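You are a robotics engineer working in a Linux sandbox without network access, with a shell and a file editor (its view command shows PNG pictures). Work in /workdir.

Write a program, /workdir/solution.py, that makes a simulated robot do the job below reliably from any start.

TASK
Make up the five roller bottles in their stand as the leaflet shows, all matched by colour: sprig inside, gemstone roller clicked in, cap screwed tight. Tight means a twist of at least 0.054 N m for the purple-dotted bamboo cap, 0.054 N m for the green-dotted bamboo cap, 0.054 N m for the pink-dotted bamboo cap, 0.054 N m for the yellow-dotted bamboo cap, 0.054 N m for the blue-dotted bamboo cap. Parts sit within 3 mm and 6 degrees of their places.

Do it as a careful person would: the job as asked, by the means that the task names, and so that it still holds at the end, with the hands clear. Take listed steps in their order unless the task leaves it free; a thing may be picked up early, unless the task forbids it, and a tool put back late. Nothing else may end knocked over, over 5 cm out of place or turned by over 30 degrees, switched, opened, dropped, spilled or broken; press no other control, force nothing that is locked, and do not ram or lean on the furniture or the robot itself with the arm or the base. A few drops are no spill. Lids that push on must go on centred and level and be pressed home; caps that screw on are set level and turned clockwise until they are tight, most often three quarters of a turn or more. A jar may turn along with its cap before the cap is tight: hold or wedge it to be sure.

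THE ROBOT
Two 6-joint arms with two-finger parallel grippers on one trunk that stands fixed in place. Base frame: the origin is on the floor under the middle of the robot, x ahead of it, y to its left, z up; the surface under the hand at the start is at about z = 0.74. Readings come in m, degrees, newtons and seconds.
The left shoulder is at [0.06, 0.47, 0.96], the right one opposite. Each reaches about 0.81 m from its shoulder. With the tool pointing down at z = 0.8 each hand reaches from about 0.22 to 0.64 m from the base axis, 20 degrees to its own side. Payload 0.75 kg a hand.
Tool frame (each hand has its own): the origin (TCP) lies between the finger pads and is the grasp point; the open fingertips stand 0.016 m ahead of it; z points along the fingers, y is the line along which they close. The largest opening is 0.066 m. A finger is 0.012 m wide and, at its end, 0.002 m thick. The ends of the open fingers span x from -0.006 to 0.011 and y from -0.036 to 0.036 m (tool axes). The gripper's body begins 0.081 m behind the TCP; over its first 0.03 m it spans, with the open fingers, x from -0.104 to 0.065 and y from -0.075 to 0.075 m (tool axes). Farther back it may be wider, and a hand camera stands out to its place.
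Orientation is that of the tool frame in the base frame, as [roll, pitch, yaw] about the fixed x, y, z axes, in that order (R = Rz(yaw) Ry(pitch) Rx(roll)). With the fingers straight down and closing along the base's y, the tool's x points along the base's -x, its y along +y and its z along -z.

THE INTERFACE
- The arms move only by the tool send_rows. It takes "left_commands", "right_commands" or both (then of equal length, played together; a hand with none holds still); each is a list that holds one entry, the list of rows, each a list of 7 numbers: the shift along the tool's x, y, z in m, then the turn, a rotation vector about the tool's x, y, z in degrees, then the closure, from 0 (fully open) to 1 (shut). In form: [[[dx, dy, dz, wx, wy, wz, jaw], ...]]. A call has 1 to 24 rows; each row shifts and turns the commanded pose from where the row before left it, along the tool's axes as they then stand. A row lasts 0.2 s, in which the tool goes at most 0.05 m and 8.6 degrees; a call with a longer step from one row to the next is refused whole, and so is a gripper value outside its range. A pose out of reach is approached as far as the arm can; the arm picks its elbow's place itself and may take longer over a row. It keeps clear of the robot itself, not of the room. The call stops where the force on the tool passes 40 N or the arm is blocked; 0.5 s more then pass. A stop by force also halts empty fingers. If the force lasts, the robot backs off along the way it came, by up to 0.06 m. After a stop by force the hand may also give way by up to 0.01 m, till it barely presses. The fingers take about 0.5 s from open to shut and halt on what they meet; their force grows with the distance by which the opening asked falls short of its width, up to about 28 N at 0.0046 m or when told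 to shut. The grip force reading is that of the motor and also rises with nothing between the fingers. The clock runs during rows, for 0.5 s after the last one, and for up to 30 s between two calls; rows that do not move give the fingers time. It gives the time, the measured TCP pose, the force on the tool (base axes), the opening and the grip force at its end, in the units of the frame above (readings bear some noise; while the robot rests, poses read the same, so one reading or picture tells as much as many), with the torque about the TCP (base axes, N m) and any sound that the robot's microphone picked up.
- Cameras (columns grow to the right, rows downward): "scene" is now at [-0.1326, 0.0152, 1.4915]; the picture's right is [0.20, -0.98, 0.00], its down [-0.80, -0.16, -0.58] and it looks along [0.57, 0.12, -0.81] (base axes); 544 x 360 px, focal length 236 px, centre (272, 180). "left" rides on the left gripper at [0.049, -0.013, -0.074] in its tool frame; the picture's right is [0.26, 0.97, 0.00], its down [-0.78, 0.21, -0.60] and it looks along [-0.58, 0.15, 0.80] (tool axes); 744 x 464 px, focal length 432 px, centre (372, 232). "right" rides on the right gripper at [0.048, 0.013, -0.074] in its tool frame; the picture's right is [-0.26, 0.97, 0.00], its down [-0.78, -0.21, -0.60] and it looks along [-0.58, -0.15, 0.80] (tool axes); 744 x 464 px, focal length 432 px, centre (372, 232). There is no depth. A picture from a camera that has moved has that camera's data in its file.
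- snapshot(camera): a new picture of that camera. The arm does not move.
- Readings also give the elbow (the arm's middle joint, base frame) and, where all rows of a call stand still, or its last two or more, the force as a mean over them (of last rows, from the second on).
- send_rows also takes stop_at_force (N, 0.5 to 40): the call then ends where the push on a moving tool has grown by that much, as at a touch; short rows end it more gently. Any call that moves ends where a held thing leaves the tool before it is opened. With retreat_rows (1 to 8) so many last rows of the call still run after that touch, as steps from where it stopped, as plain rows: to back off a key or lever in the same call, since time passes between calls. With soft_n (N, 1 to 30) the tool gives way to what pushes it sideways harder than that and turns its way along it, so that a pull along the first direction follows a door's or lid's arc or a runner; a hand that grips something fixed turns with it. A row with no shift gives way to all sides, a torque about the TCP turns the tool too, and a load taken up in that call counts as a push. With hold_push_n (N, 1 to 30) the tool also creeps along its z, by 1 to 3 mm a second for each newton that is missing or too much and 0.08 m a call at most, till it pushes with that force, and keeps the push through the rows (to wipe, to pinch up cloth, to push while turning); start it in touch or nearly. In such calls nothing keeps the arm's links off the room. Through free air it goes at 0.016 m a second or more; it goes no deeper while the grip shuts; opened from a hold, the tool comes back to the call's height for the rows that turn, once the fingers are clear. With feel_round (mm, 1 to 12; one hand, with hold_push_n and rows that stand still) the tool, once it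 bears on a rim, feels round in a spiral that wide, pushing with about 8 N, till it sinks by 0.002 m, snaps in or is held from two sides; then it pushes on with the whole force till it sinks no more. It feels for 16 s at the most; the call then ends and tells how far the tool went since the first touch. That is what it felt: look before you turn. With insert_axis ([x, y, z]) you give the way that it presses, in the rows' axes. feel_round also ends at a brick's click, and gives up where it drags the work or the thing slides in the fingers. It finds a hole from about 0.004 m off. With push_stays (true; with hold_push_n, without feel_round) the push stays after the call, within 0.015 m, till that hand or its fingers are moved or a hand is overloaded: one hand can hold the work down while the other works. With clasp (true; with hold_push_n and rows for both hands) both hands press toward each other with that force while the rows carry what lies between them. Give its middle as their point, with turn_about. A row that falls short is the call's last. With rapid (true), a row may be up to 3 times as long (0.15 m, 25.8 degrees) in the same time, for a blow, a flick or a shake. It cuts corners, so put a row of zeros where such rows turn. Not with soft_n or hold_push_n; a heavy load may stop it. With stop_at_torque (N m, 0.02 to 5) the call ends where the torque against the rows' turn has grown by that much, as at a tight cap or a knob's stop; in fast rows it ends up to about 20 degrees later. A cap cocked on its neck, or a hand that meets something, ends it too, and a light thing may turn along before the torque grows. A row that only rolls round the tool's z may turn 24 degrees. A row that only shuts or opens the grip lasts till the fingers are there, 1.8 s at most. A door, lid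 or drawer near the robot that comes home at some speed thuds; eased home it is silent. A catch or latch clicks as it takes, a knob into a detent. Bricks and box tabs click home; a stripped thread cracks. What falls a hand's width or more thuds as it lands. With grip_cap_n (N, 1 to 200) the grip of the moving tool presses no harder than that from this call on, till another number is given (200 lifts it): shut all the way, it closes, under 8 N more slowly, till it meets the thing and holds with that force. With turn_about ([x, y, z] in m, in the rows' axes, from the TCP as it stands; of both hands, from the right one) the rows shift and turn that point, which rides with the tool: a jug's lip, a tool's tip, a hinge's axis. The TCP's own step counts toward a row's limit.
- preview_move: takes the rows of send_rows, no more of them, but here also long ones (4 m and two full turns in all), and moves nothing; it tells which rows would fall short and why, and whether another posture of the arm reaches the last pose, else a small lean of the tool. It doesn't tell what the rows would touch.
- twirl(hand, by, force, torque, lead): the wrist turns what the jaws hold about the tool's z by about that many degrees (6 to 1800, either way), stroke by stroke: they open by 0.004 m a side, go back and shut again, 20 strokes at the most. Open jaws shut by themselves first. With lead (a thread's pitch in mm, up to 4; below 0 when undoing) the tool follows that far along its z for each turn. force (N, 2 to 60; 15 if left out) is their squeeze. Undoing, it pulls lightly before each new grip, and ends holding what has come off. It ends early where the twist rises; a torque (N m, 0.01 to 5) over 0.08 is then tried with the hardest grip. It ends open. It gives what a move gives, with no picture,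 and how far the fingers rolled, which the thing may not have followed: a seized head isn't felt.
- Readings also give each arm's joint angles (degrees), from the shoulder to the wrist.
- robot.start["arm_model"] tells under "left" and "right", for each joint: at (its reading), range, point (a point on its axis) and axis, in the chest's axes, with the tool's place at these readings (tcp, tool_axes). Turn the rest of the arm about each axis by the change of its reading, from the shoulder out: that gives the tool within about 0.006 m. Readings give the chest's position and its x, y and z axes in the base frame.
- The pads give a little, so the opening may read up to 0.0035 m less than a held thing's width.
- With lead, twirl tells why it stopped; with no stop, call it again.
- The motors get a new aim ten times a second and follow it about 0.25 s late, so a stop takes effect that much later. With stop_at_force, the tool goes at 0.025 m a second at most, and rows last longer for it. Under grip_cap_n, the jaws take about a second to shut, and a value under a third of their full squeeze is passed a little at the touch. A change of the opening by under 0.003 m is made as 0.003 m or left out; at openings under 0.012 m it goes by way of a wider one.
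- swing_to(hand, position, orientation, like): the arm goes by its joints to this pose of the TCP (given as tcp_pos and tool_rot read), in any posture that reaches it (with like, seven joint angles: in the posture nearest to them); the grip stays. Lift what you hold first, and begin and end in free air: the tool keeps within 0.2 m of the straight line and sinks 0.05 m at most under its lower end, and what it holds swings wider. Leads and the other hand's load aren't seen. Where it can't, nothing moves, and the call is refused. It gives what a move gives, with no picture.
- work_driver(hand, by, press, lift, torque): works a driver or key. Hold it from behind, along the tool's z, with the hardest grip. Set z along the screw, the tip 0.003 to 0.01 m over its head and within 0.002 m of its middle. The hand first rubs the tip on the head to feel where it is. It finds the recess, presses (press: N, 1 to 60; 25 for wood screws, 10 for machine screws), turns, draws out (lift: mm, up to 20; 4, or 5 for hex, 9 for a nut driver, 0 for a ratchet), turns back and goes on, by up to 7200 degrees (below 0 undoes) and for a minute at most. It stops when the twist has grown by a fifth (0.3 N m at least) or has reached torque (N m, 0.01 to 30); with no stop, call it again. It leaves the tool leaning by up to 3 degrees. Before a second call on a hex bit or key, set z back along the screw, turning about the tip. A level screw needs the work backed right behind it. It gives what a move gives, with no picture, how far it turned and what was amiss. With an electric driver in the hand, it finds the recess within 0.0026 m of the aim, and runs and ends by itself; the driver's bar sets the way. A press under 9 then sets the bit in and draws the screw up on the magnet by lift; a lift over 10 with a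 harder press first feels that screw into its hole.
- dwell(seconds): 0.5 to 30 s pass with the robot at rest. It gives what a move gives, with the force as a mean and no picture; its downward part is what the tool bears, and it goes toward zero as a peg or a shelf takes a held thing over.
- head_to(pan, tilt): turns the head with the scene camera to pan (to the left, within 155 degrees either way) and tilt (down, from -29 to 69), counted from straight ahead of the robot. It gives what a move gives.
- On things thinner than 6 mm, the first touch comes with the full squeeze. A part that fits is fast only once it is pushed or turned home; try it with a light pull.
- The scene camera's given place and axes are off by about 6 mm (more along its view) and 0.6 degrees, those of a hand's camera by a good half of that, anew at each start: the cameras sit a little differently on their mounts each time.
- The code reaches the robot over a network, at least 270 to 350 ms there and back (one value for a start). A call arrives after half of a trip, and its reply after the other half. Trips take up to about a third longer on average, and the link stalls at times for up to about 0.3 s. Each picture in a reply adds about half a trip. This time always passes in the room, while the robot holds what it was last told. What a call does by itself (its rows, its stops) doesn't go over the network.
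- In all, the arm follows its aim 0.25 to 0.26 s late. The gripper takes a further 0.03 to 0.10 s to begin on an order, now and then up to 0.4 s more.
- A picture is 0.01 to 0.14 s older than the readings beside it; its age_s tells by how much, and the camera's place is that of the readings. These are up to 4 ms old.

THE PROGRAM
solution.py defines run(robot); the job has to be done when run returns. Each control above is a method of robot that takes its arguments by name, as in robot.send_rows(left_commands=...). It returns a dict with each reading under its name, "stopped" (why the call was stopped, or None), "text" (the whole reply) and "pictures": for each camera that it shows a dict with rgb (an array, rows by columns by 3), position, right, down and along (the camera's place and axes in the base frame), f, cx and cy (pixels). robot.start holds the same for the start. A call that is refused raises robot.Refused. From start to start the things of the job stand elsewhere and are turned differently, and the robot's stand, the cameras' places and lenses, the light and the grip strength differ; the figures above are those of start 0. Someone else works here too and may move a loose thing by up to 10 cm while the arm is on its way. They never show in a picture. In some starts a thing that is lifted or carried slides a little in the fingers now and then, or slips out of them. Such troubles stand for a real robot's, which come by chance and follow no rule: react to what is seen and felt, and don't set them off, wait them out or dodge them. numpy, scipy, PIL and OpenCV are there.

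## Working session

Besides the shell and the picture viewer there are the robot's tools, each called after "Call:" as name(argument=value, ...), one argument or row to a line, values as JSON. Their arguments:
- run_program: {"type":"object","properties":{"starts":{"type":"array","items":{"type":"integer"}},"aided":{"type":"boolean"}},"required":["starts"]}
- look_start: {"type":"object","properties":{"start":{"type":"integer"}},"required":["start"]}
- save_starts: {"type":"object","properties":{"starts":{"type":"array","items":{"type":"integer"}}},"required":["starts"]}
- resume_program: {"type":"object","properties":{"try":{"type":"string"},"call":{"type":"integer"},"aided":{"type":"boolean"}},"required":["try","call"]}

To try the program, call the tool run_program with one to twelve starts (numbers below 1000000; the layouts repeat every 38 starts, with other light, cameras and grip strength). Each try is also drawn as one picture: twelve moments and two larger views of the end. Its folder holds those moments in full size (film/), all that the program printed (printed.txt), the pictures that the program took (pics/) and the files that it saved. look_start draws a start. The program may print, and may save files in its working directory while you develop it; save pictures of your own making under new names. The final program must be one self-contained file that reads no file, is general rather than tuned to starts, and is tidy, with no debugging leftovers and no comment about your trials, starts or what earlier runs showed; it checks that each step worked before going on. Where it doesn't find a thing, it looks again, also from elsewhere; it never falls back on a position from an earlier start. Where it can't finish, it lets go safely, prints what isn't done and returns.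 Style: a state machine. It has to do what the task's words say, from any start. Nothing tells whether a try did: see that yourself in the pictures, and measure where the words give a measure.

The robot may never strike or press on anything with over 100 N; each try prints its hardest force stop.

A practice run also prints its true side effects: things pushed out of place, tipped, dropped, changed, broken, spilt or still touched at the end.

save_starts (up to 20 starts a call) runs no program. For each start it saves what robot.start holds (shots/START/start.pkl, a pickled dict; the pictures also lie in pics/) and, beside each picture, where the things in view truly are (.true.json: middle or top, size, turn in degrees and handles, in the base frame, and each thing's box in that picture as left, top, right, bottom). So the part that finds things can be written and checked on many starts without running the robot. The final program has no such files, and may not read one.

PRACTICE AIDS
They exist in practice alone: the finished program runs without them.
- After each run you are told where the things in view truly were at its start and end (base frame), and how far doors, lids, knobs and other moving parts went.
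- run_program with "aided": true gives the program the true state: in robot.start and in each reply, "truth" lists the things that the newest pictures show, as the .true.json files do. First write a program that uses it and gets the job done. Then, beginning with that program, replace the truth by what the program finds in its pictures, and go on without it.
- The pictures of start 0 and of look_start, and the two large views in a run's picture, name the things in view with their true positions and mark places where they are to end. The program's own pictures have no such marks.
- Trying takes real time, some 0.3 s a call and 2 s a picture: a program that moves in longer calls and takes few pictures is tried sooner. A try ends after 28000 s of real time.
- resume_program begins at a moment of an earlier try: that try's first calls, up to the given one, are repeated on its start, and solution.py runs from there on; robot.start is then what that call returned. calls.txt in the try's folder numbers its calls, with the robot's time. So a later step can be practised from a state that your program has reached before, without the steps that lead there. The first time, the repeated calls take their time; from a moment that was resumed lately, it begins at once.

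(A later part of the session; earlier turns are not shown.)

```bash
cd /workdir && cat src/a_kin.py src/b_board.py src/c_arm.py
```

```text
import collections
import enum
import itertools

import numpy as np
import cv2
from scipy.optimize import minimize
from scipy.spatial.transform import Rotation

UP = np.array([0.0, 0.0, 1.0])
SHOULDER = {"left": np.array([0.06, 0.47, 0.96]), "right": np.array([0.06, -0.47, 0.96])}
MIRROR = {"left": -1.0, "right": 1.0}
UPPER, FORE, HAND = np.hypot(0.0595, 0.3), 0.3, 0.1998
BEND = np.degrees(np.arctan2(0.0595, 0.3))
LOW = np.array([-175.0, -104.0, 2.0, -175.0, -105.0, -175.0])
HIGH = np.array([175.0, 70.0, 178.0, 175.0, 126.0, 175.0])


def unit(v):
    v = np.asarray(v, float)
    return v / (np.linalg.norm(v) + 1e-12)


def turn(axis, degrees):
    return Rotation.from_rotvec(unit(axis) * np.radians(degrees)).as_matrix()


def rot_y(degrees):
    c, s = np.cos(np.radians(degrees)), np.sin(np.radians(degrees))
    return np.array([[c, 0, s], [0, 1, 0], [-s, 0, c]])


def rot_z(degrees):
    c, s = np.cos(np.radians(degrees)), np.sin(np.radians(degrees))
    return np.array([[c, -s, 0], [s, c, 0], [0, 0, 1]])


def rotvec(R):
    return Rotation.from_matrix(R).as_rotvec(degrees=True)


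def from_rotvec(w):
    return Rotation.from_rotvec(w, degrees=True).as_matrix()


def pose(R, p):
    T = np.eye(4)
    T[:3, :3], T[:3, 3] = R, p
    return T


def inverse(T):
    return pose(T[:3, :3].T, -T[:3, :3].T @ T[:3, 3])


def apply(T, p):
    return np.asarray(p) @ T[:3, :3].T + T[:3, 3]


def forward(side, q):
    s = MIRROR[side]
    R1 = rot_z(s * q[0])
    elbow = SHOULDER[side] + R1 @ rot_y(q[1]) @ [0.0595, 0, 0.3]
    R3 = R1 @ rot_y(q[1] + q[2])
    wrist = elbow + R3[:, 2] * FORE
    R = R3 @ rot_z(s * q[3]) @ rot_y(q[4]) @ rot_z(s * q[5])
    return pose(R, wrist + R[:, 2] * HAND)


def joints_for(side, T):
    """Both wrist postures (elbow up) for a tool pose; empty if it is out of reach."""
    s = MIRROR[side]
    w = T[:3, 3] - T[:3, 2] * HAND - SHOULDER[side]
    d = np.linalg.norm(w)
    c = (d * d - UPPER ** 2 - FORE ** 2) / (2 * UPPER * FORE)
    if abs(c) > 1:
        return []
    knee = np.arccos(c)
    q1 = np.degrees(np.arctan2(w[1], w[0]))
    lean = np.arctan2(np.hypot(w[0], w[1]), w[2]) - np.arctan2(FORE * np.sin(knee), UPPER + FORE * c)
    q2, q3 = np.degrees(lean) - BEND, np.degrees(knee) + BEND
    M = (rot_z(q1) @ rot_y(q2 + q3)).T @ T[:3, :3]
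    out = []
    for flip in (1, -1):
        q5 = flip * np.degrees(np.arccos(np.clip(M[2, 2], -1, 1)))
        q4 = np.degrees(np.arctan2(flip * M[1, 2], flip * M[0, 2]))
        q6 = np.degrees(np.arctan2(flip * M[2, 1], -flip * M[2, 0]))
        out.append(np.array([s * q1, q2, q3, s * q4, q5, s * q6]))
    return out


def tool_axes(heading, lean, roll=0.0):
    """Fingers leaning `lean` degrees from straight down toward `heading`; roll 0 has the camera underneath."""
    return rot_z(heading) @ rot_y(180 - lean) @ rot_z(roll)


# ---------------------------------------------------------------- pictures and the work board
# Places are given in the board's frame: origin in the middle of its top, x away from the robot, y to the left.

BOARD_TOP, TABLE, CELL = 0.749, -0.009, 0.02
BOARD = (np.array([-0.14, -0.32, TABLE]), np.array([0.14, 0.32, 0.0]))
STAND = (np.array([0.008, -0.122, 0.0]), np.array([0.072, 0.122, 0.028]))
SPRIG_STRIP = (np.array([-0.09, 0.116, 0.0]), np.array([-0.06, 0.3, 0.018]))
ROLLER_STRIP = (np.array([-0.09, -0.3, 0.0]), np.array([-0.06, -0.116, 0.012]))


class Picture:
    """A picture with its camera's pose (columns: right, down, along)."""

    def __init__(self, data):
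        self.rgb = np.ascontiguousarray(data["rgb"])
        self.f, self.centre = data["f"], np.array([data["cx"], data["cy"]]) - 0.5
        u, _, v = np.linalg.svd(np.array([data["right"], data["down"], data["along"]]).T)
        self.given = self.T = pose(u @ v, data["position"])

    def project(self, points):
        p = (np.asarray(points) - self.T[:3, 3]) @ self.T[:3, :3]
        return p[..., :2] / np.maximum(p[..., 2:], 1e-3) * self.f + self.centre

    def lines(self, uv):
        d = (np.asarray(uv, float) - self.centre) / self.f
        return np.concatenate([d, np.ones_like(d[..., :1])], -1)

    def rays(self, uv):
        return self.lines(uv) @ self.T[:3, :3].T

    def on_level(self, uv, z):
        d = self.rays(uv)
        return self.T[:3, 3] + d * ((z - self.T[2, 3]) / np.minimum(d[..., 2:], -1e-3))

    def within(self, uv, margin=0):
        h, w = self.rgb.shape[:2]
        return (uv[..., 0] >= margin) & (uv[..., 0] <= w - 1 - margin) & (uv[..., 1] >= margin) & (uv[..., 1] <= h - 1 - margin)


def sample(image, uv):
    """Bilinear values of an image at any array of pixel places."""
    flat = np.asarray(uv, np.float32).reshape(-1, 2)
    n = len(flat)
    flat = np.concatenate([flat, np.zeros((-n % 1024, 2), np.float32)]).reshape(-1, 1024, 2)
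    out = cv2.remap(image, flat, None, cv2.INTER_LINEAR, borderMode=cv2.BORDER_REPLICATE)
    return out.reshape((-1,) + image.shape[2:])[:n].reshape(np.shape(uv)[:-1] + image.shape[2:])


def box_hit(origin, rays, box):
    """How far along each ray the box is met (inf where it is missed)."""
    with np.errstate(divide="ignore", invalid="ignore"):
        a, b = (box[0] - origin) / rays, (box[1] - origin) / rays
    near, far = np.minimum(a, b).max(-1), np.maximum(a, b).min(-1)
    return np.where((near <= far) & (near > 0), near, np.inf)


def blue_mask(rgb):
    s = cv2.GaussianBlur(rgb.astype(np.float32), (0, 0), 1.2) + 3
    return (s[..., 2] > 1.12 * s[..., 0]) & (s[..., 2] > 60) & (s[..., 1] > 1.04 * s[..., 0])


def shows_board(origin, rays):
    """Which rays end on the board's bare top."""
    seen = np.isfinite(box_hit(origin, rays, BOARD))
    for box in (STAND, SPRIG_STRIP, ROLLER_STRIP):
        seen &= ~np.isfinite(box_hit(origin, rays, box))
    return seen


def find_board(picture):
    """The board's pose in the base frame from a head picture, and how well it matched (0 to 1)."""
    step = 0.004
    x, y = np.meshgrid(np.arange(0.05, 0.9, step), np.arange(-0.85, 0.85, step), indexing="ij")
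    uv = picture.project(np.stack([x, y, np.full_like(x, BOARD_TOP)], -1))
    s = picture.rgb.astype(np.float32) + 8
    blueness = np.clip(np.log(s[..., 2] / s[..., 0]) / 0.2, -1, 1) * np.clip((s[..., 2] - 50) / 50, 0, 1)
    seen = sample(blueness, uv) * picture.within(uv).astype(np.float32)
    u, v = np.meshgrid(np.arange(-58, 59) * step, np.arange(-98, 99) * step, indexing="ij")
    best = (-1.0, None)
    for yaw in range(-16, 17, 2):
        p = np.stack([u, v, 0 * u], -1) @ rot_z(yaw)
        eye = np.array([-0.5, 0.0, 0.7])
        model = np.where(shows_board(eye, p - eye), 1.0, -1.0) * ((abs(p[..., 0]) < 0.165) & (abs(p[..., 1]) < 0.345))
        score = cv2.matchTemplate(seen, model.astype(np.float32), cv2.TM_CCORR) / np.abs(model).sum()
        i, j = np.unravel_index(score.argmax(), score.shape)
        if score[i, j] > best[0]:
            best = (float(score[i, j]), pose(rot_z(yaw), [x[i + 58, 0], y[0, j + 98], BOARD_TOP]))
    return best[1], best[0]


def grid_points(picture, blue):
    """Points on the board's pale grid lines, with the lines' normals in the picture."""
    area = cv2.erode(blue.astype(np.uint8), np.ones((9, 9), np.uint8)) > 0
    if area.sum() < 3000:
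        return np.zeros((0, 2)), np.zeros((0, 2))
    g = cv2.GaussianBlur(np.log(picture.rgb.astype(np.float32) @ np.float32([0.5, 0.4, 0.1]) + 5), (0, 0), 1.5)
    gx, gy = cv2.Sobel(g, -1, 1, 0, scale=1 / 8), cv2.Sobel(g, -1, 0, 1, scale=1 / 8)
    xx, yy, xy = (cv2.Sobel(g, -1, a, b, scale=1 / 4) for a, b in ((2, 0), (0, 2), (1, 1)))
    spread = np.hypot((xx - yy) / 2, xy)
    weight = np.clip(spread - (xx + yy) / 2, 0, 0.02) * area
    c, s, total = (cv2.GaussianBlur(a * weight, (0, 0), 2.5) for a in ((yy - xx) / 2, -xy, spread))
    angle = 0.5 * np.arctan2(s, c)
    nx, ny = np.cos(angle), np.sin(angle)
    curve = xx * nx * nx + 2 * xy * nx * ny + yy * ny * ny
    shift = -(gx * nx + gy * ny) / np.minimum(curve, -1e-6)
    ok = area & (curve < -4 * np.median(abs(xy[area]))) & (abs(shift) < 0.55) & (np.hypot(c, s) > 0.75 * total)
    v, u = np.nonzero(ok)
    normals = np.c_[nx[ok], ny[ok]]
    return np.c_[u, v] + normals * shift[ok][:, None], normals


def fit_grid(picture, blue, rough):
    """The camera's pose from the grid, up to whole cells, with its information matrix; None if it isn't clear."""
    uv, normals = grid_points(picture, blue)
    if len(uv) < 300:
        return None
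    R, c = picture.T[:3, :3], picture.T[:3, 3].copy()
    d = picture.lines(uv)
    planes = np.cross(d, np.c_[-normals[:, 1], normals[:, 0], 0 * uv[:, 0]])
    planes /= np.linalg.norm(planes, axis=1)[:, None]
    for scale in (0.12, 0.08, 0.05, 0.03, 0.03, 0.02, 0.02) if rough else (None,):
        W = planes @ R.T
        along = (abs(W[:, 1]) < abs(W[:, 0])).astype(int)
        r = W[np.arange(len(W)), along]
        if scale:
            J, w = np.cross(W, np.eye(3)[along]), 1 / (1 + (r / scale) ** 2) ** 2
            R = from_rotvec(np.degrees(np.linalg.solve(J.T @ (J * w[:, None]) + 1e-3 * np.eye(3), -J.T @ (w * r)))) @ R
    keep = (abs(r) < 0.07) & ((d @ R.T)[:, 2] < -0.25)
    d, k = d[keep], 1 - along[keep]
    i = np.arange(len(d))
    if min((k == 0).sum(), (k == 1).sum()) < 100:
        return None
    if rough:
        D = d @ R.T
        heights = c[2] + np.arange(-0.03, 0.03, 0.0005)
        waves = np.exp(2j * np.pi * heights[:, None] * (D[i, k] / -D[:, 2]) / CELL)
        phases = np.stack([waves[:, k == 0].sum(1), waves[:, k == 1].sum(1)], 1)
        best = abs(phases).sum(1).argmax()
        found = -np.angle(phases[best]) * CELL / 2 / np.pi
        c = np.r_[found + np.round((c[:2] - found) / CELL) * CELL, heights[best]]
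    for scale in (5, 4, 3, 3, 2, 2, 1.5, 1, 0.7, 0.5, 0.5):
        D = d @ R.T
        N = np.zeros((len(D), 3))
        N[i, k], N[:, 2] = c[2], np.round((c[k] - c[2] * D[i, k] / D[:, 2]) / CELL) * CELL - c[k]
        pixels = picture.f / np.linalg.norm((N @ R)[:, :2], axis=1)
        J = np.zeros((len(D), 6))
        J[:, :3], J[i, 3 + k], J[:, 5] = np.cross(D, N), -D[:, 2], D[i, k]
        J *= pixels[:, None]
        r = (N * D).sum(1) * pixels
        w = 1 / (1 + (r / scale) ** 2) ** 2
        H = J.T @ (J * w[:, None])
        step = np.linalg.solve(H + 1e-3 * np.eye(6), -J.T @ (w * r))
        R, c = from_rotvec(np.degrees(step[:3])) @ R, c + step[3:]
    if min((abs(r[k == 0]) < 1).mean(), (abs(r[k == 1]) < 1).mean()) < 0.75:
        return None
    return pose(R, c), H


def whole_cells(picture, blue, T):
    """The shift by whole cells at which the board's outline fits the picture; None if no shift stands out."""
    v, u = np.mgrid[2:picture.rgb.shape[0]:4, 2:picture.rgb.shape[1]:4]
    free = v < 90 + 0.9 * np.maximum(0, 240 - abs(u - 372) * 1.2) + 260 * (abs(u - 372) < 120)
    u, v = u[free], v[free]
    rays = picture.lines(np.c_[u, v]) @ T[:3, :3].T
    shifts = [np.array([i, j, 0]) * CELL for i in range(-2, 3) for j in range(-2, 3)]
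    wrong = np.array([(shows_board(T[:3, 3] + s, rays) != blue[v, u]).sum() for s in shifts])
    first, second = np.argsort(wrong)[:2]
    return shifts[first] if wrong[second] - wrong[first] > 60 else None


class Calibration:
    """Where a hand and its camera truly are for given readings: joint offsets, camera mount and arm base."""

    SPREAD = np.array([2.0] * 6 + [0.4] * 3 + [3.5] * 3 + [0.5, 0.5, 1.0] + [15.0, 15.0, 2.0])
    FLOOR = np.diag(np.r_[np.full(3, np.radians(0.03)), np.full(3, 0.00015)] ** 2)

    def __init__(self, side, board, mount):
        self.side, self.board, self.given_mount = side, board, mount
        self.views, self.errors, self.doubt = [], np.zeros(0), self.SPREAD
        self.use(np.zeros(18))

    def use(self, x):
        self.x, self.offsets = x, x[:6]
        self.mount = pose(np.eye(3), x[9:12] / 1000) @ self.given_mount @ pose(from_rotvec(x[6:9]), np.zeros(3))
        about = SHOULDER[self.side]
        R = from_rotvec(x[12:15])
        self.from_base = inverse(self.board) @ pose(R, about - R @ about + x[15:18] / 1000)
        self.to_base = inverse(self.from_base)
        self.shoulder = apply(self.from_base, about)

    def tool(self, q):
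        return self.from_base @ forward(self.side, q + self.offsets)

    def joints(self, T):
        return [q - self.offsets for q in joints_for(self.side, self.to_base @ T)]

    def learn(self, picture, q):
        """Adds what the grid in a picture tells; True if it was of use."""
        blue = blue_mask(picture.rgb)
        rough = len(self.views) < 5
        picture.T = self.tool(q) @ self.mount
        fit = fit_grid(picture, blue, rough)
        if fit is None:
            return False
        T, H = fit
        if rough:
            shift = whole_cells(picture, blue, T)
            if shift is None:
                return False
            T[:3, 3] += shift
        self.views.append((q, T, np.linalg.cholesky(np.linalg.inv(np.linalg.inv(H) * 2.0 + self.FLOOR)).T))
        self.refit()
        return True

    def misfit(self, x):
        self.use(x)
        seen = np.array([view[1] for view in self.views])
        model = np.array([self.tool(view[0]) for view in self.views]) @ self.mount
        turns = Rotation.from_matrix(model[:, :3, :3] @ seen[:, :3, :3].transpose(0, 2, 1)).as_rotvec()
        return np.einsum("nij,nj->ni", np.array([view[2] for view in self.views]), np.c_[turns, model[:, :3, 3] - seen[:, :3, 3]])

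    def refit(self):
        x = self.x.copy()
        for scale in (100.0, 20.0, 6.0, 4.0) if len(self.views) < 8 else (6.0, 4.0):
            r = self.misfit(x)
            J = np.stack([(self.misfit(x + step * 1e-3) - r).ravel() / 1e-3 for step in np.eye(18)], 1)
            w = np.repeat(1 / (1 + (r * r).sum(1) / scale ** 2), 6)
            prior = 1 / self.SPREAD ** 2
            H = J.T @ (J * w[:, None]) + np.diag(prior)
            x = x - np.linalg.solve(H, J.T @ (w * r.ravel()) + prior * x)
        self.errors = np.linalg.norm(self.misfit(x), axis=1)
        self.doubt = np.sqrt(np.diag(np.linalg.inv(H)))


# ---------------------------------------------------------------- one arm: readings, friction, moves

OPENING, TOUCH = 0.066, 2.5


def jacobian(side, q):
    """Shift (m) and turn (rad) of the tool for a radian of each joint."""
    s = MIRROR[side]
    R1 = rot_z(s * q[0])
    R3 = R1 @ rot_y(q[1] + q[2])
    R4 = R3 @ rot_z(s * q[3])
    tool_z = (R4 @ rot_y(q[4]))[:, 2]
    elbow = R1 @ rot_y(q[1]) @ [0.0595, 0, 0.3]
    wrist = elbow + R3[:, 2] * FORE
    axes = np.array([s * UP, R1[:, 1], R1[:, 1], s * R3[:, 2], R4[:, 1], s * tool_z])
    levers = wrist + tool_z * HAND - np.array([0 * UP, 0 * UP, elbow, wrist, wrist, wrist])
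    return np.vstack([np.cross(axes, levers).T, axes.T])


def gravity_load(q):
    """The arm's weight on each joint, in the direction of its reading (N m, roughly)."""
    upper, fore = np.sin(np.radians(q[1] + BEND)) * UPPER, np.sin(np.radians(q[1] + q[2])) * FORE
    hand = (rot_y(q[1] + q[2]) @ rot_z(q[3]) @ rot_y(q[4]))[0, 2] * 0.1
    return 9.81 * np.array([0, 2.0 * upper + 1.15 * fore + 0.6 * hand, 1.15 * fore + 0.6 * hand, 0, 0, 0])


def rows_between(a, b, jaw, step=0.045, angle=8.0):
    w, shift = rotvec(a[:3, :3].T @ b[:3, :3]), b[:3, 3] - a[:3, 3]
    n = int(max(1, np.ceil(np.linalg.norm(shift) / step), np.ceil(np.linalg.norm(w) / angle)))
    return [[float(v) for v in (*(shift / n) @ (a[:3, :3] @ from_rotvec(w * i / n)), *(w / n), jaw)] for i in range(n)]


def blend(a, b, t):
    return pose(a[:3, :3] @ from_rotvec(rotvec(a[:3, :3].T @ b[:3, :3]) * t), a[:3, 3] + (b[:3, 3] - a[:3, 3]) * t)


def moved(T, shift):
    return pose(T[:3, :3], T[:3, 3] + shift)


class Trouble(Exception):
    """A step went otherwise than it should."""


class Arm:
    """Soft joints stick until their aim leads them by a dead band; `aim` is the running estimate of that aim."""

    DROOP_PER_LOAD = np.array([0, 0.16, 0.13, 0, 0, 0])
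    PLAY, PLAY_PER_LOAD = np.array([0.165, 0.22, 0.19, 0.13, 0.2, 0.18]), np.array([0, 0.085, 0.065, 0, 0, 0])
    STIFFNESS = np.array([1.35, 4.6, 4.0, 0.55, 1.45, 0.17])  # N m a degree

    def __init__(self, rig, side):
        self.rig, self.side = rig, side
        self.read(rig.robot.start)
        self.mount = inverse(forward(side, self.q)) @ Picture(rig.robot.start["pictures"][side]).given
        self.aim, self.jaw, self.cal = self.q.copy(), 0.0, None

    def settle_on(self, q, T, weight):
        """Joint angles near q that give the pose T."""
        now = forward(self.side, q)
        scale = np.r_[np.full(3, 1 / 5e-5), np.full(3, weight)]
        J = np.radians(jacobian(self.side, q)) * scale[:, None]
        r = np.r_[T[:3, 3] - now[:3, 3], np.radians(rotvec(T[:3, :3] @ now[:3, :3].T))] * scale
        return q + np.linalg.solve(J.T @ J + np.eye(6) / 0.04 ** 2, J.T @ r)

    def read(self, reply):
        s = self.side
        T = pose(Rotation.from_euler("xyz", reply[s + "_tool_rot"], degrees=True).as_matrix(), reply[s + "_tcp_pos"])
        self.q = self.settle_on(np.delete(reply[s + "_joint angles"], 2), T, 1500.0)
        self.width, self.squeeze = reply[s + "_width"], reply[s + "_gripper_force"]
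        self.force = np.array(reply.get(s + "_mean force", reply[s + "_ft_force"]), float)
        self.torque = np.array(reply[s + "_ft_torque"], float)

    @property
    def T(self):
        return self.cal.tool(self.q)

    def joints(self, T, near=None):
        near = self.q if near is None else near
        options = [q for q in self.cal.joints(T) if (q > LOW).all() and (q < HIGH).all()]
        if not options:
            raise Trouble("out of reach")
        return min(options, key=lambda q: abs(q - near).max())

    def lead(self, q, way):
        """How far the aim lies from joints that slide in these directions (0: the middle of the dead band)."""
        load = gravity_load(q)
        return way * (self.PLAY + self.PLAY_PER_LOAD * abs(load)) - self.DROOP_PER_LOAD * load

    def reckon(self, before, lead):
        """After a move that met nothing: joints that slid have the planned lead, the others lie within their band."""
        if self.force[2] < TOUCH:
            slid = (self.q - before) ** 2 / ((self.q - before) ** 2 + 0.12 ** 2)
            gap = slid * lead + (1 - slid) * (self.aim - self.q)
            self.aim = self.q + np.clip(gap, self.lead(self.q, -1), self.lead(self.q, 1))

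    def play(self, rows, rest=0, **options):
        rows = rows + [[0.0] * 6 + [self.jaw]] * rest
        for i in range(0, len(rows), 24):
            reply = self.rig.call("send_rows", **{self.side + "_commands": [rows[i:i + 24]]}, **options)
            if reply["stopped"]:
                self.aim = self.q + self.lead(self.q, 0)
                if "torque" not in reply["stopped"]:
                    raise Trouble(reply["stopped"])
                break
        return reply

    def send(self, aims, step=0.045, **options):
        rows = []
        for aim in aims:
            aim = np.clip(aim, LOW + 0.5, HIGH - 0.5)
            aim[2] = max(aim[2], BEND + 4)
            rows += rows_between(forward(self.side, self.aim), forward(self.side, aim), self.jaw, step)
            self.aim = aim
        return self.play(rows, **options)

    def shift(self, shifts, **options):
        """Shifts the aim by these steps (base axes) without turning it; turning rows are played less exactly."""
        T, rows = forward(self.side, self.aim), []
        for shift in shifts:
            rows += rows_between(T, moved(T, shift), self.jaw)
            T = moved(T, shift)
        self.aim = min(joints_for(self.side, T) or [self.aim], key=lambda q: abs(q - self.aim).max())
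        return self.play(rows, **options)

    def open(self, width=OPENING):
        self.jaw = float(np.clip(1 - width / OPENING, 0, 1))
        self.play([], rest=2)

    def shut(self, force):
        self.jaw = 1.0
        self.play([], rest=3, grip_cap_n=force)

    def swing(self, q):
        """Goes by the joints to these angles; False if the robot finds no way there."""
        aim = np.clip(q + self.lead(q, np.sign(q - self.q)), LOW + 0.5, HIGH - 0.5)
        T = forward(self.side, aim)
        angles = Rotation.from_matrix(T[:3, :3]).as_euler("xyz", degrees=True)
        try:
            reply = self.rig.call("swing_to", hand=self.side, position=T[:3, 3].tolist(), orientation=angles.tolist(), like=np.insert(aim, 2, 0).tolist())
        except self.rig.robot.Refused:
            return False
        self.aim = aim
        if reply["stopped"]:
            self.aim = self.q + self.lead(self.q, 0)
            raise Trouble(reply["stopped"])
        return True

    def bearing_down(self, q, point, force):
        """How far the aim has to lead the joints for a point of the tool to press straight down with that force."""
        lever = forward(self.side, q)[:3, :3] @ point
        return jacobian(self.side, q).T @ np.r_[-force * UP, np.cross(lever, -force * UP)] / self.STIFFNESS

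    def press(self, q, point, force):
        return self.send([q + self.lead(q, 0) + self.bearing_down(q, point, force)], rest=2)

    def bear(self, point, force, **options):
        """Shifts the aim so that a point of the tool that rests on something presses straight down that much harder."""
        J = jacobian(self.side, self.q)
        J = J[:3] + np.cross(J[3:].T, forward(self.side, self.q)[:3, :3] @ point).T
        return self.shift([np.radians(J / self.STIFFNESS) @ J.T @ (-force * UP)], **options)

    def trace(self, path, point=np.zeros(3), force=0.0, **options):
        """Leads the joints through these angles, friction allowed for, pressing down all along if a force is given."""
        before, aims = self.q, []
        lead = self.lead(self.q, 0) if force else self.aim - self.q
        for a, b in zip(path, path[1:]):
            lead = np.where(abs(b - a) > 0.02, self.lead(b, np.sign(b - a)), lead)
            aims.append(b + lead + self.bearing_down(b, point, force))
        reply = self.send(aims, **options)
        if not force:
            self.reckon(before, lead)
        return reply

    def follow(self, poses, **options):
        path = [self.q]
        for T in poses:
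            path.append(self.joints(T, path[-1]))
        return self.trace(path, **options)

    def line(self, T, step=0.02, **options):
        start = self.T
        n = int(max(1, np.ceil(np.linalg.norm(T[:3, 3] - start[:3, 3]) / step), np.ceil(np.linalg.norm(rotvec(start[:3, :3].T @ T[:3, :3])) / 6)))
        return self.follow([blend(start, T, (i + 1) / n) for i in range(n)], **options)

    def glide(self, by, step=0.004, slack=0.0, **options):
        """Moves the tool straight by that much without turning its aim; the height may miss by `slack`."""
        before, q, aim = self.q, self.q, self.aim
        by = self.cal.to_base[:3, :3] @ by
        start, shifts, n = forward(self.side, q)[:3, 3], [], int(np.ceil(np.linalg.norm(by) / step + 1e-6))
        for i in range(n):
            J = np.radians(jacobian(self.side, q))
            per_shift = np.linalg.solve(J.T @ J + 1e-9 * np.eye(6), J.T)[:, :3]
            low, high = np.minimum(self.lead(q, -1), aim - q), np.maximum(self.lead(q, 1), aim - q)
            want, shift = start + by * (i + 1) / n - forward(self.side, q)[:3, 3], np.zeros(3)
            for _ in range(80):
                gap = aim + per_shift @ shift - q
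                slide = gap - np.clip(gap, low, high)
                miss = want - J[:3] @ slide
                miss[2] -= np.clip(miss[2], -slack, slack)
                shift += 0.5 * miss
            q, aim = q + slide, aim + per_shift @ shift
            shifts.append(shift)
        reply = self.shift(shifts, **options)
        self.reckon(before, aim - q)
        return reply

    def place(self, point, goal, across=0.0004, height=0.001, tries=8):
        """Nudges the tool in free air until a point of it (tool axes) is that near the goal."""
        for _ in range(tries):
            miss = goal - apply(self.T, point)
            if np.hypot(*miss[:2]) < across and abs(miss[2]) < height:
                return True
            self.glide(miss, slack=0.6 * height)
        return False

    def look(self):
        picture = Picture(self.rig.call("snapshot", camera=self.side)["pictures"][self.side])
        picture.side, picture.width = self.side, self.width
        picture.q = self.settle_on(self.q, picture.given @ inverse(self.mount), 8000.0)
        self.cal.learn(picture, picture.q)
        return self.placed(picture)

    def placed(self, picture):
        """The picture with its camera where the calibration now has it."""
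        picture.tool = self.cal.tool(picture.q)
        picture.T = picture.tool @ self.cal.mount
        picture.hidden = hidden_by_fingers(picture)
        return picture
```

```bash
cd /workdir && cat src/d_shape.py src/e_see.py
```

```text
# ---------------------------------------------------------------- the hand's shape

def along_edges(corners, spacing):
    """Points along the lines between successive corners."""
    corners = np.asarray(corners, float)
    return np.vstack([np.linspace(a, b, int(np.linalg.norm(b - a) / spacing) + 2)[:-1] for a, b in zip(corners, corners[1:])] + [corners[-1:]])


def box_skin(low, high, spacing):
    axes = [np.linspace(a, b, int((b - a) / spacing) + 2) for a, b in zip(low, high)]
    points = np.stack(np.meshgrid(*axes), -1).reshape(-1, 3)
    return points[((points == low) | (points == high)).any(1)]


FINGER = np.vstack([along_edges(edge, 5.0) for edge in (
    [(-22, 4, -72), (-31, 3, -42), (-1, 0, 16), (9, 0, 16), (17, 2, -25), (27, 3, -38), (27, 4, -52)],
    [(-25, 28, -72), (-31, 28, -42), (-27, 26, -32), (-1, 2, 16), (9, 2, 16), (17, 23, -25), (27, 28, -38), (27, 28, -52), (20, 28, -72)],
    [(4, 2, 16), (-4, 26, -32)])]) / 1000
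BODY = np.vstack([box_skin(low, high, 16.0) for low, high in (
    ((-36, -77, -98), (22, 77, -72)), ((22, -77, -100), (33, 77, -95)), ((38, -24, -94), (65, 24, -70)),
    ((-34, -32, -215), (32, 32, -98)), ((-104, -40, -155), (-34, 40, -92)))]) / 1000


def hand_points(width):
    """Points on the hand, tool axes; the fingers' come first."""
    finger = FINGER + [0, width / 2, 0]
    return np.vstack([finger, finger * [1, -1, 1], BODY])


SKIN = np.r_[np.zeros(2 * len(FINGER)), np.full(len(BODY), 0.005)]


# ---------------------------------------------------------------- the parts and how they look

COLOURS = {"purple": (0.22, 0.55), "green": (-0.5, -0.58), "pink": (0.55, 0.27), "yellow": (0.13, -1.15), "blue": (-0.42, 0.55)}
STAND_TOP, HOLE_FLOOR, HOLE_X, DOT_X = 0.028, 0.006, 0.005, -0.02
STAND_BOX = (np.array([-0.032, -0.122, 0.0]), np.array([0.032, 0.122, STAND_TOP]))
SLOT_Y = {colour: 0.092 - 0.046 * i for i, colour in enumerate(COLOURS)}
CIRCLE = np.stack([np.cos(np.arange(20) * np.pi / 10), np.sin(np.arange(20) * np.pi / 10)], 1) * 1.008


class Kind:
    """A body of revolution as convex pieces: (look, rings), a ring being (height above the foot, radius) in mm."""

    def __init__(self, name, length, radius, looks, pieces, mark, rest_tilt=0.0):
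        self.name, self.length, self.radius, self.looks, self.rest_tilt = name, length / 1000, radius / 1000, looks, rest_tilt
        self.mark = (mark - length / 2) / 1000
        clouds = [np.vstack([np.c_[CIRCLE * r, np.full(len(CIRCLE), h - length / 2)] for h, r in rings]) / 1000 for _, rings in pieces]
        ends = np.cumsum([0] + [len(cloud) for cloud in clouds])
        self.points = np.vstack(clouds)
        self.pieces = [(looks.index(look), cloud[:, 2].mean(), slice(a, b)) for (look, _), cloud, a, b in zip(pieces, clouds, ends, ends[1:])]


BOTTLE = Kind("bottle", 88, 11.5, ("oil", "colour"), [("oil", [(3, 9), (50, 9)]), ("colour", [(56, 11.6), (69, 11.6)])], 62.5)
SPRIG = Kind("sprig", 62, 3.2, ("stem", "colour"), [("stem", [(0, 0.8), (22, 0.8)]), ("colour", [(22, 2.2), (27, 3.1), (52, 3.0), (60, 1.7)])], 42)
ROLLER = Kind("roller", 22, 7.2, ("white", "colour"), [
    ("white", [(0, 4.5), (1, 5), (8, 5)]), ("white", [(8, 7.5), (10, 7.5)]), ("white", [(10, 6.8), (16.5, 6.8), (18.5, 5.2)]),
    ("colour", [(18.5, 4.7), (20, 3.9), (21.3, 2.5), (22, 0.5)])], 11, rest_tilt=4.0)
CAP = Kind("cap", 30, 11.5, ("bamboo", "colour", "hollow"), [
    ("hollow", [(-0.01, 8.2)]), ("bamboo", [(0, 11.5), (29, 11.5), (30, 10.5)]), ("colour", [(30.01, 8)])], 15)
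DOT = Kind("dot", 0, 7.25, ("dot colour",), [("dot colour", [(0, 7.25)])], 0)


class Thing:
    """A part: its middle and its axis from the foot (the end that goes in first) to the top."""

    def __init__(self, kind, colour, centre, axis):
        self.kind, self.colour, self.centre, self.axis = kind, colour, np.asarray(centre, float), unit(axis)

    def __str__(self):
        return f"{self.colour or 'a'} {self.kind.name}"

    def at(self, height):
        return self.centre + self.axis * (height - self.kind.length / 2)

    @property
    def foot(self):
        return self.at(0.0)

    @property
    def lies(self):
        return abs(self.axis[2]) < 0.7

    def carried(self, T):
        return Thing(self.kind, self.colour, apply(T, self.centre), T[:3, :3] @ self.axis)

    def points(self):
        x, y, z = self.axis if self.axis[2] >= 0 else -self.axis
        k = 1 / (1 + z)
        return self.kind.points @ np.array([[1 - k * x * x, -k * x * y, -x], [-k * x * y, 1 - k * y * y, -y], self.axis]) + self.centre


def ground(points):
    """The height of the table, the board or its strips under these points."""
    points = np.asarray(points)
    z = np.full(points.shape[:-1], TABLE)
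    for low, high in (BOARD, SPRIG_STRIP, ROLLER_STRIP):
        z = np.where(((points[..., :2] > low[:2]) & (points[..., :2] < high[:2])).all(-1), high[2], z)
    return z


def level(heading):
    return np.array([np.cos(np.radians(heading)), np.sin(np.radians(heading)), 0.0])


def bearing(v):
    return np.degrees(np.arctan2(v[1], v[0]))


def lying(kind, colour, place, heading, floor):
    axis = level(heading) - UP * np.tan(np.radians(kind.rest_tilt))
    return Thing(kind, colour, [place[0], place[1], floor + kind.radius], axis)


def standing(kind, colour, place, floor, way=1.0):
    return Thing(kind, colour, [place[0], place[1], floor + kind.length / 2], UP * way)


def tints(rgb):
    """Log ratios red/green and blue/green, which hardly change with the light, and the log brightness."""
    logs = np.log(np.asarray(rgb, np.float32) + 6)
    return logs[..., 0] - logs[..., 1], logs[..., 2] - logs[..., 1], logs[..., 1]


def likeness(look, red, blue, light):
    """How much pixels look like a material; about 1 more on it than beside it."""
    if look == "colour":
        return np.max([likeness(colour, red, blue, light) for colour in COLOURS], 0)
    if look.startswith("dot "):
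        return 0.7 * likeness(look[4:], red, blue, light) + 0.9 * (light + blue * (COLOURS[look[4:]][1] > 0))
    if look in COLOURS:
        r, b = COLOURS[look]
        size = (r * r + b * b) ** 0.5
        along, across = (red * r + blue * b) / size ** 2, abs(red * b - blue * r) / size
        least = 0.45 if look == "yellow" else 0.3
        return np.clip((along - least) / (0.8 - least), 0, 1) * np.clip(2.2 - across / 0.12, 0, 1) * np.clip((light - 2.9) / 0.4, 0, 1)
    if look == "bamboo":
        return 0.7 * np.clip((-blue - 0.15 - 0.8 * abs(red - 0.15)) / 0.25, 0, 1.2) + 0.7 * (light + red)
    if look == "white":
        return 1.2 * (light + np.minimum(0, np.minimum(red, blue))) - 2.0 * np.minimum(abs(red - blue), 0.3)
    if look == "hollow":
        return -0.6 * light - likeness("colour", red, blue, light)
    if look == "oil":
        return 1.6 * np.clip(-blue - 0.7 * red, 0.0, 0.5)
    return np.clip(-blue - red, 0, 0.6) - 0.5 * light


def hidden_by_fingers(picture):
    mask = np.zeros(picture.rgb.shape[:2], np.uint8)
    for side in (1, -1):
        for piece in FINGER[FINGER[:, 2] >= -0.0255], FINGER[FINGER[:, 2] <= -0.0245]:
            uv = picture.project(apply(picture.tool, (piece + [0, picture.width / 2, 0]) * [1, side, 1]))
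            cv2.fillConvexPoly(mask, cv2.convexHull(np.clip(uv, -5000, 5000).astype(np.int32)), 1)
    return cv2.dilate(mask, np.ones((9, 9), np.uint8))


def blurred(image, sigma):
    return cv2.GaussianBlur(image, (0, 0), sigma).reshape(image.shape)


class Patch:
    """The part of a picture round a thing, resampled to a fixed scale and filtered so that outlines stand out."""

    def __init__(self, picture, thing, reach, pixel, edge):
        self.picture, self.eye = picture, picture.T[:3, 3]
        zoom = max(0.03, (thing.centre - self.eye) @ picture.T[:3, 2]) / picture.f / pixel
        uv = picture.project(thing.points()) * zoom
        limit = np.array(picture.rgb.shape[1::-1]) * zoom
        corner = np.clip(uv.min(0) - reach / pixel, 0, limit - 8)
        size = tuple(int(v) for v in np.clip(uv.max(0) + reach / pixel, corner + 8, limit) - corner)
        warp = np.c_[np.eye(2) * zoom, -corner]
        self.zoom, self.corner, self.edge = zoom, corner, edge / pixel
        rgb = picture.rgb if zoom > 0.7 else blurred(picture.rgb, 0.4 / zoom)
        self.rgb = cv2.warpAffine(rgb, warp, size, borderMode=cv2.BORDER_REPLICATE)
        self.valid = (cv2.warpAffine(picture.hidden, warp, size, borderValue=1) == 0).astype(np.float32)[..., None]
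        self.spread = [blurred(self.valid, self.edge * k) + 1e-4 for k in (0.25, 1.0)]
        seen = tints(self.rgb)
        looks = [look.replace("colour", thing.colour or "colour") for look in thing.kind.looks]
        self.evidence = self.outlines(np.stack([likeness(look, *seen) for look in looks], -1).astype(np.float32))
        self.inks = [tuple(row) for row in np.eye(4)]

    def outlines(self, image):
        image = image * self.valid
        return self.valid * (blurred(image, self.edge * 0.25) / self.spread[0] - blurred(image, self.edge) / self.spread[1])

    def draw(self, thing, points):
        canvas = np.zeros_like(self.evidence)
        uv = (np.clip(self.picture.project(points) * self.zoom - self.corner, -2000, 2000) * 16).astype(np.int32)
        eye_height = (self.eye - thing.centre) @ thing.axis
        for look, _, span in sorted(thing.kind.pieces, key=lambda piece: -abs(piece[1] - eye_height)):
            cv2.fillConvexPoly(canvas, cv2.convexHull(uv[span]), self.inks[look], cv2.LINE_8, 4)
        if thing.kind is BOTTLE:
            rings = [cv2.convexHull(ring) for ring in np.split(uv[-2 * len(CIRCLE):], 2)]
            if abs(eye_height - BOTTLE.mark) > 0.0065:
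                cv2.fillConvexPoly(canvas, rings[int(eye_height > BOTTLE.mark)], (0, 0.15, 0, 0), cv2.LINE_8, 4)
            area, through = cv2.intersectConvexConvex(*(ring.astype(np.float32) for ring in rings))
            if area > 0:
                cv2.fillConvexPoly(canvas, through.astype(np.int32), (0, 0, 0, 0), cv2.LINE_8, 4)
        return canvas

    def score(self, thing, points):
        return float(np.vdot(self.draw(thing, points), self.evidence))

    def agreement(self, thing):
        """Sums over the thing's outline: model times picture, model squared, picture squared."""
        model = self.outlines(self.draw(thing, thing.points()))
        near = blurred(abs(model), self.edge * 0.7) > 0.03
        return np.array([np.vdot(model, self.evidence), np.vdot(model, model), np.vdot(self.evidence * near, self.evidence)])


class Sight:
    """A thing as several pictures show it."""

    def __init__(self, pictures, thing, fine=True, reach=0.016):
        scale = (0.006, 0.0004, 0.0014) if fine else (reach, 0.001, 0.0035)
        self.patches = [Patch(picture, thing, *scale) for picture in pictures]
        self.step = scale[2] * 0.7

    def score(self, thing):
        points = thing.points()
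        return sum(patch.score(thing, points) for patch in self.patches)

    def match(self, thing):
        """0 to 1: how well the outlines agree, less where they are faint."""
        both, model, seen = sum(patch.agreement(thing) for patch in self.patches) + 1e-6
        return float(both / np.sqrt(model * seen) * np.clip(both / model / 0.35, 0, 1))

    def fit(self, thing, shifts, turns=(), about=None):
        """The pose that fits best, shifted along and turned about the given axes."""
        about = thing.centre if about is None else about
        shifts, turns = np.reshape(shifts, (-1, 3)), np.reshape(turns, (-1, 3)) / (0.4 * max(thing.kind.length, 0.01))

        def posed(x):
            w = x[len(shifts):] @ turns
            centre, axis = thing.centre - about, thing.axis
            if len(turns):
                R = cv2.Rodrigues(w)[0]
                centre, axis = R @ centre, R @ axis
            return Thing(thing.kind, thing.colour, about + centre + x[:len(shifts)] @ shifts, axis)

        n = len(shifts) + len(turns)
        x = np.zeros(n)
        for step in (self.step, -0.5 * self.step):
            options = {"initial_simplex": x + np.vstack([np.zeros(n), np.eye(n)]) * step, "xatol": 0.08 * self.step, "fatol": np.inf, "maxfev": 30 * n}
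            x = minimize(lambda v: -self.score(posed(v)), x, method="Nelder-Mead", options=options).x
        return posed(x)

    def settle(self, thing):
        """The best pose of a thing that rests level at its present height."""
        return self.fit(thing, np.eye(3)[:2], [UP] if thing.lies else [])


def views_of(thing, pictures, most=5):
    """The nearest pictures that show the thing clear of the fingers."""
    points = np.vstack([thing.at(thing.kind.length / 2 + thing.kind.mark) + np.vstack([np.eye(3), -np.eye(3)]) * 0.006])
    good = []
    for picture in pictures:
        uv = picture.project(points)
        if picture.within(uv, 4).all() and not picture.hidden[uv[:, 1].astype(int), uv[:, 0].astype(int)].any():
            good.append(picture)
    def cost(picture):
        ray = picture.T[:3, 3] - points.mean(0)
        end_on = thing.kind in (BOTTLE, SPRIG) and abs(unit(ray) @ thing.axis) > 0.93
        return np.linalg.norm(ray) + 0.2 * end_on

    return sorted(good, key=cost)[:most]


def from_above(pictures, window, height, front=0.0, pixel=0.0025):
    """The pictures laid on a surface and seen from above, each grid point moved by `front` toward the camera."""
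    x, y = np.meshgrid(*(np.arange(a, b, pixel) for a, b in zip(*window)), indexing="ij")
    grid = np.stack([x, y, 0 * x], -1)
    grid[..., 2] = height(grid)
    layers = []
    for picture in pictures:
        toward = (picture.T[:3, 3] - grid) * [1, 1, 0]
        uv = picture.project(grid + toward * (front / (np.linalg.norm(toward, axis=-1, keepdims=True) + 1e-6)))
        valid = picture.within(uv, 2) & (sample(picture.hidden, uv) == 0)
        if valid.any():
            layers.append((tints(sample(blurred(picture.rgb, 1.0), uv)), valid.astype(np.float32)))
    return grid, layers


def spots(view, look, radius, most):
    """Places where a blob of that look and size stands out all round in all the pictures, the clearest first."""
    grid, layers = view
    size = radius / (grid[1, 0, 0] - grid[0, 0, 0])
    ring = [np.round(level(heading)[:2] * size * 1.9).astype(int) for heading in range(0, 360, 45)]
    total, count = np.zeros(grid.shape[:2], np.float32), 0.5
    for seen, valid in layers:
        weight = blurred(valid, size * 0.45)
        image = blurred(likeness(look, *seen).astype(np.float32) * valid, size * 0.45) / (weight + 1e-3)
        rise = np.sort([(image - np.roll(image, step, (0, 1))) * np.roll(weight, step, (0, 1)) for step in ring], 0)[:4].mean(0)
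        weight = valid * blurred(valid, size) ** 4
        total, count = total + weight * np.sqrt(np.clip(rise, 0, 0.5)), count + weight
    total = blurred(total / count, size * 0.3)
    peaks = (total == cv2.dilate(total, np.ones((5, 5), np.uint8))) & (total > 0.1)
    return grid[peaks][np.argsort(-total[peaks])[:most]]


def best_pose(kind, colour, spot, upright, pictures):
    """The resting pose that fits best round a spot, and how well it matches."""
    guesses = rest_guesses(kind, colour, spot, upright)
    pictures = views_of(guesses[0], pictures, 4)
    if not pictures:
        return guesses[0], 0.0
    sight = Sight(pictures, guesses[0], fine=False, reach=0.02 + kind.length * (kind.mark > 0 and not upright))
    thing = sight.settle(max(guesses, key=sight.score))
    if not upright:
        guesses = sorted(rest_guesses(kind, colour, thing.at(kind.length / 2 + kind.mark), upright), key=sight.score)[-3:]
        thing = max([thing] + [sight.settle(guess) for guess in guesses], key=sight.score)
    if sight.match(thing) < 0.25:
        return thing, 0.0
    return refined(thing, pictures)


def refined(thing, pictures):
    sight, options = Sight(pictures, thing), [thing]
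    if thing.kind in (ROLLER, CAP):
        options.append(Thing(thing.kind, thing.colour, thing.centre, thing.axis * ([-1, -1, 1] if thing.lies else -1)))
    thing = max((sight.settle(option) for option in options), key=sight.score)
    if thing.lies or thing.kind is CAP:
        thing = true_rest(thing, pictures)
    return thing, Sight(pictures, thing, fine=False).match(thing)


def rest_guesses(kind, colour, spot, upright):
    """The ways in which a thing whose mark shows at that spot may rest."""
    floor = float(ground(spot))
    near = [spot + np.array([i, j, 0]) * 0.35 * kind.radius for i in range(-3, 4) for j in range(-3, 4) if i * i + j * j < 11]
    near.sort(key=lambda place: np.linalg.norm(place - spot))
    if upright:
        return [standing(kind, colour, place, 0.0 if kind is SPRIG else ground(place)) for place in near]
    guesses = [lying(kind, colour, spot - level(heading) * kind.mark, heading, floor) for heading in range(0, 360, 20)]
    for guess in guesses:
        guess.centre[2] += ground(guess.centre) - floor
    return guesses + [standing(kind, colour, place, floor, way) for place in near[:9] for way in (1, -1) if kind is CAP]


def true_rest(thing, pictures):
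    """A thing on an edge or against another rests higher or aslant: frees its pose where that fits clearly better."""
    pictures = views_of(thing, pictures)
    rays = np.array([unit(picture.T[:3, 3] - thing.centre) for picture in pictures])
    if len(rays) < 2 or (rays @ rays.T).min() > 0.96:
        return thing
    across = unit(np.cross(thing.axis, UP if thing.lies else level(0)))
    turns = [across, np.cross(across, thing.axis)]
    free = Sight(pictures, thing, fine=False).fit(thing, np.eye(3), turns)
    sight = Sight(pictures, free)
    free = sight.fit(free, np.eye(3), turns)
    differs = abs(free.centre[2] - thing.centre[2]) > 0.0015 or abs(np.arcsin(free.axis[2]) - np.arcsin(thing.axis[2])) > 0.12
    return free if differs and sight.score(free) > 1.1 * sight.score(thing) else thing


def search(kind, colour, pictures, window, most):
    """Things of a kind that the pictures show in a window (low and high corner), each with its match, the best first."""
    found = []
    for upright in (True, False) if kind in (BOTTLE, SPRIG) else (False,):
        height = kind.length / 2 + kind.mark if upright else kind.radius
        view = from_above(pictures, window, lambda grid: height + (0.0 if upright and kind is SPRIG else ground(grid)), kind.radius * upright)
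        for spot in spots(view, colour if kind in (BOTTLE, SPRIG) else kind.looks[0], max(kind.radius, 0.005), most):
            if any(np.linalg.norm(thing.centre - spot) < kind.radius for thing, match in found if match > 0.6):
                continue
            found.append(best_pose(kind, colour, spot, upright, pictures))
    kept = []
    for thing, match in sorted(found, key=lambda pair: -pair[1]):
        sunk = kind is not SPRIG and thing.centre[2] < ground(thing.centre) + 0.3 * kind.radius
        if not sunk and all(np.linalg.norm(thing.centre - other.centre) > 1.6 * kind.radius for other, _ in kept):
            kept.append((thing, match))
    return kept


def still_there(thing, pictures):
    """A resting thing's pose, looked for right where it is expected, and how well it matches."""
    pictures = views_of(thing, pictures)
    if not pictures:
        return thing, 0.0
    thing = Sight(pictures, thing, fine=False).settle(thing)
    thing = Sight(pictures, thing).settle(thing)
    return thing, Sight(pictures, thing, fine=False).match(thing)


def in_hand(held, picture):
    """The pose (tool axes) in which the picture shows a held part, and how well it matches."""
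    thing, y = held.carried(picture.tool), picture.tool[:3, 1]
    across = unit(np.cross(y, thing.at(thing.kind.length / 2 + thing.kind.mark) - picture.T[:3, 3]))
    shifts = [y, across] + [np.cross(across, y)] * (thing.kind is BOTTLE)
    for fine in (False, True):
        thing = Sight([picture], thing, fine).fit(thing, shifts, [y], thing.at(thing.kind.length * 0.7))
    return thing.carried(inverse(picture.tool)), Sight([picture], thing, fine=False).match(thing)


def colour_of(thing, pictures):
    """The colour of a roller's ball or a cap's dot; None where too little of it shows."""
    votes = np.zeros(len(COLOURS))
    for patch in Sight(views_of(thing, pictures), thing).patches:
        inside = cv2.erode(patch.draw(thing, thing.points())[..., 1], np.ones((3, 3))) * patch.valid[..., 0] > 0.5
        seen = tints(patch.rgb[inside])
        votes += [likeness(colour, *seen).sum() for colour in COLOURS]
    second, first = np.sort(votes)[-2:]
    return list(COLOURS)[votes.argmax()] if first > 40 and first > 4 * second else None


def stand_dot(stand, colour):
    return Thing(DOT, colour, apply(stand, [DOT_X, SLOT_Y[colour], STAND_TOP]), UP)


def fit_stand(stand, pictures, fine=True):
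    """The stand's pose from those of its dots that show near their expected places, and how many did."""
    expected, seen = [], []
    for colour in COLOURS:
        dot = stand_dot(stand, colour)
        views = views_of(dot, pictures, 4)
        if views:
            found = dot if fine else Sight(views, dot, fine=False).settle(dot)
            sight = Sight(views, found)
            found = sight.settle(found)
            if sight.match(found) > 0.42:
                expected.append(dot.centre)
                seen.append(found.centre)
    if not seen:
        return stand, 0
    a, b = np.array(expected) - np.mean(expected, 0), np.array(seen) - np.mean(seen, 0)
    R = rot_z(np.degrees(np.cross(a, b)[:, 2].sum() / ((a * a).sum() + 2e-4)))
    return pose(R, np.mean(seen, 0) - R @ np.mean(expected, 0)) @ stand, len(seen)


def find_stand(pictures, window):
    """The stand's pose from its row of dots; None if it doesn't show."""
    view = from_above(pictures, window, lambda grid: STAND_TOP)
    dots = [(colour, spot) for colour in COLOURS for spot in spots(view, "dot " + colour, 0.006, 6)]
    best = (2, None)
    for (one, a), (other, b) in itertools.combinations(dots, 2):
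        span = SLOT_Y[one] - SLOT_Y[other]
        if span and abs(np.linalg.norm(a - b) - span) < 0.006:
            R = rot_z(bearing(a - b) - 90)
            stand = pose(R, a - R @ [DOT_X, SLOT_Y[one], STAND_TOP])
            count = sum(np.linalg.norm(stand_dot(stand, colour).centre - spot) < 0.005 for colour, spot in dots)
            best = max(best, (count, stand), key=lambda pair: pair[0])
    if best[1] is None:
        return None
    stand, count = fit_stand(best[1], pictures, fine=False)
    return stand if count >= 2 else None


def find_leaflet(pictures):
    """The leaflet's lower front edge: a pose at its middle (x into the leaflet) and half its width; None if there is none."""
    grid, layers = from_above(pictures, ((0.145, -0.38), (0.3, 0.38)), lambda grid: TABLE)
    pale = sum(valid * (abs(red - blue) < 0.22) for (red, blue, _), valid in layers) / (sum(valid for _, valid in layers) + 1e-3)
    mask = cv2.morphologyEx((pale > 0.6).astype(np.uint8), cv2.MORPH_OPEN, np.ones((5, 15), np.uint8))
    columns = np.nonzero(mask.any(0))[0]
    if len(columns) < 60:
        return None
    edge = grid[mask.argmax(0)[columns], columns]
    pairs = [np.polyfit(edge[[i, i + 40], 1], edge[[i, i + 40], 0], 1) for i in range(0, len(edge) - 40, 3)]
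    on_line = max((abs(np.polyval(line, edge[:, 1]) - edge[:, 0]) < 0.004 for line in pairs), key=np.sum)
    line, ends = np.polyfit(edge[on_line, 1], edge[on_line, 0], 1), edge[on_line][[0, -1], 1]
    half = max(np.ptp(ends) / 2, 0.42 - np.ptp(ends) / 2)
    return pose(rot_z(-np.degrees(np.arctan(line[0]))), [np.polyval(line, ends.mean()) - 0.003, ends.mean(), TABLE]), half
```

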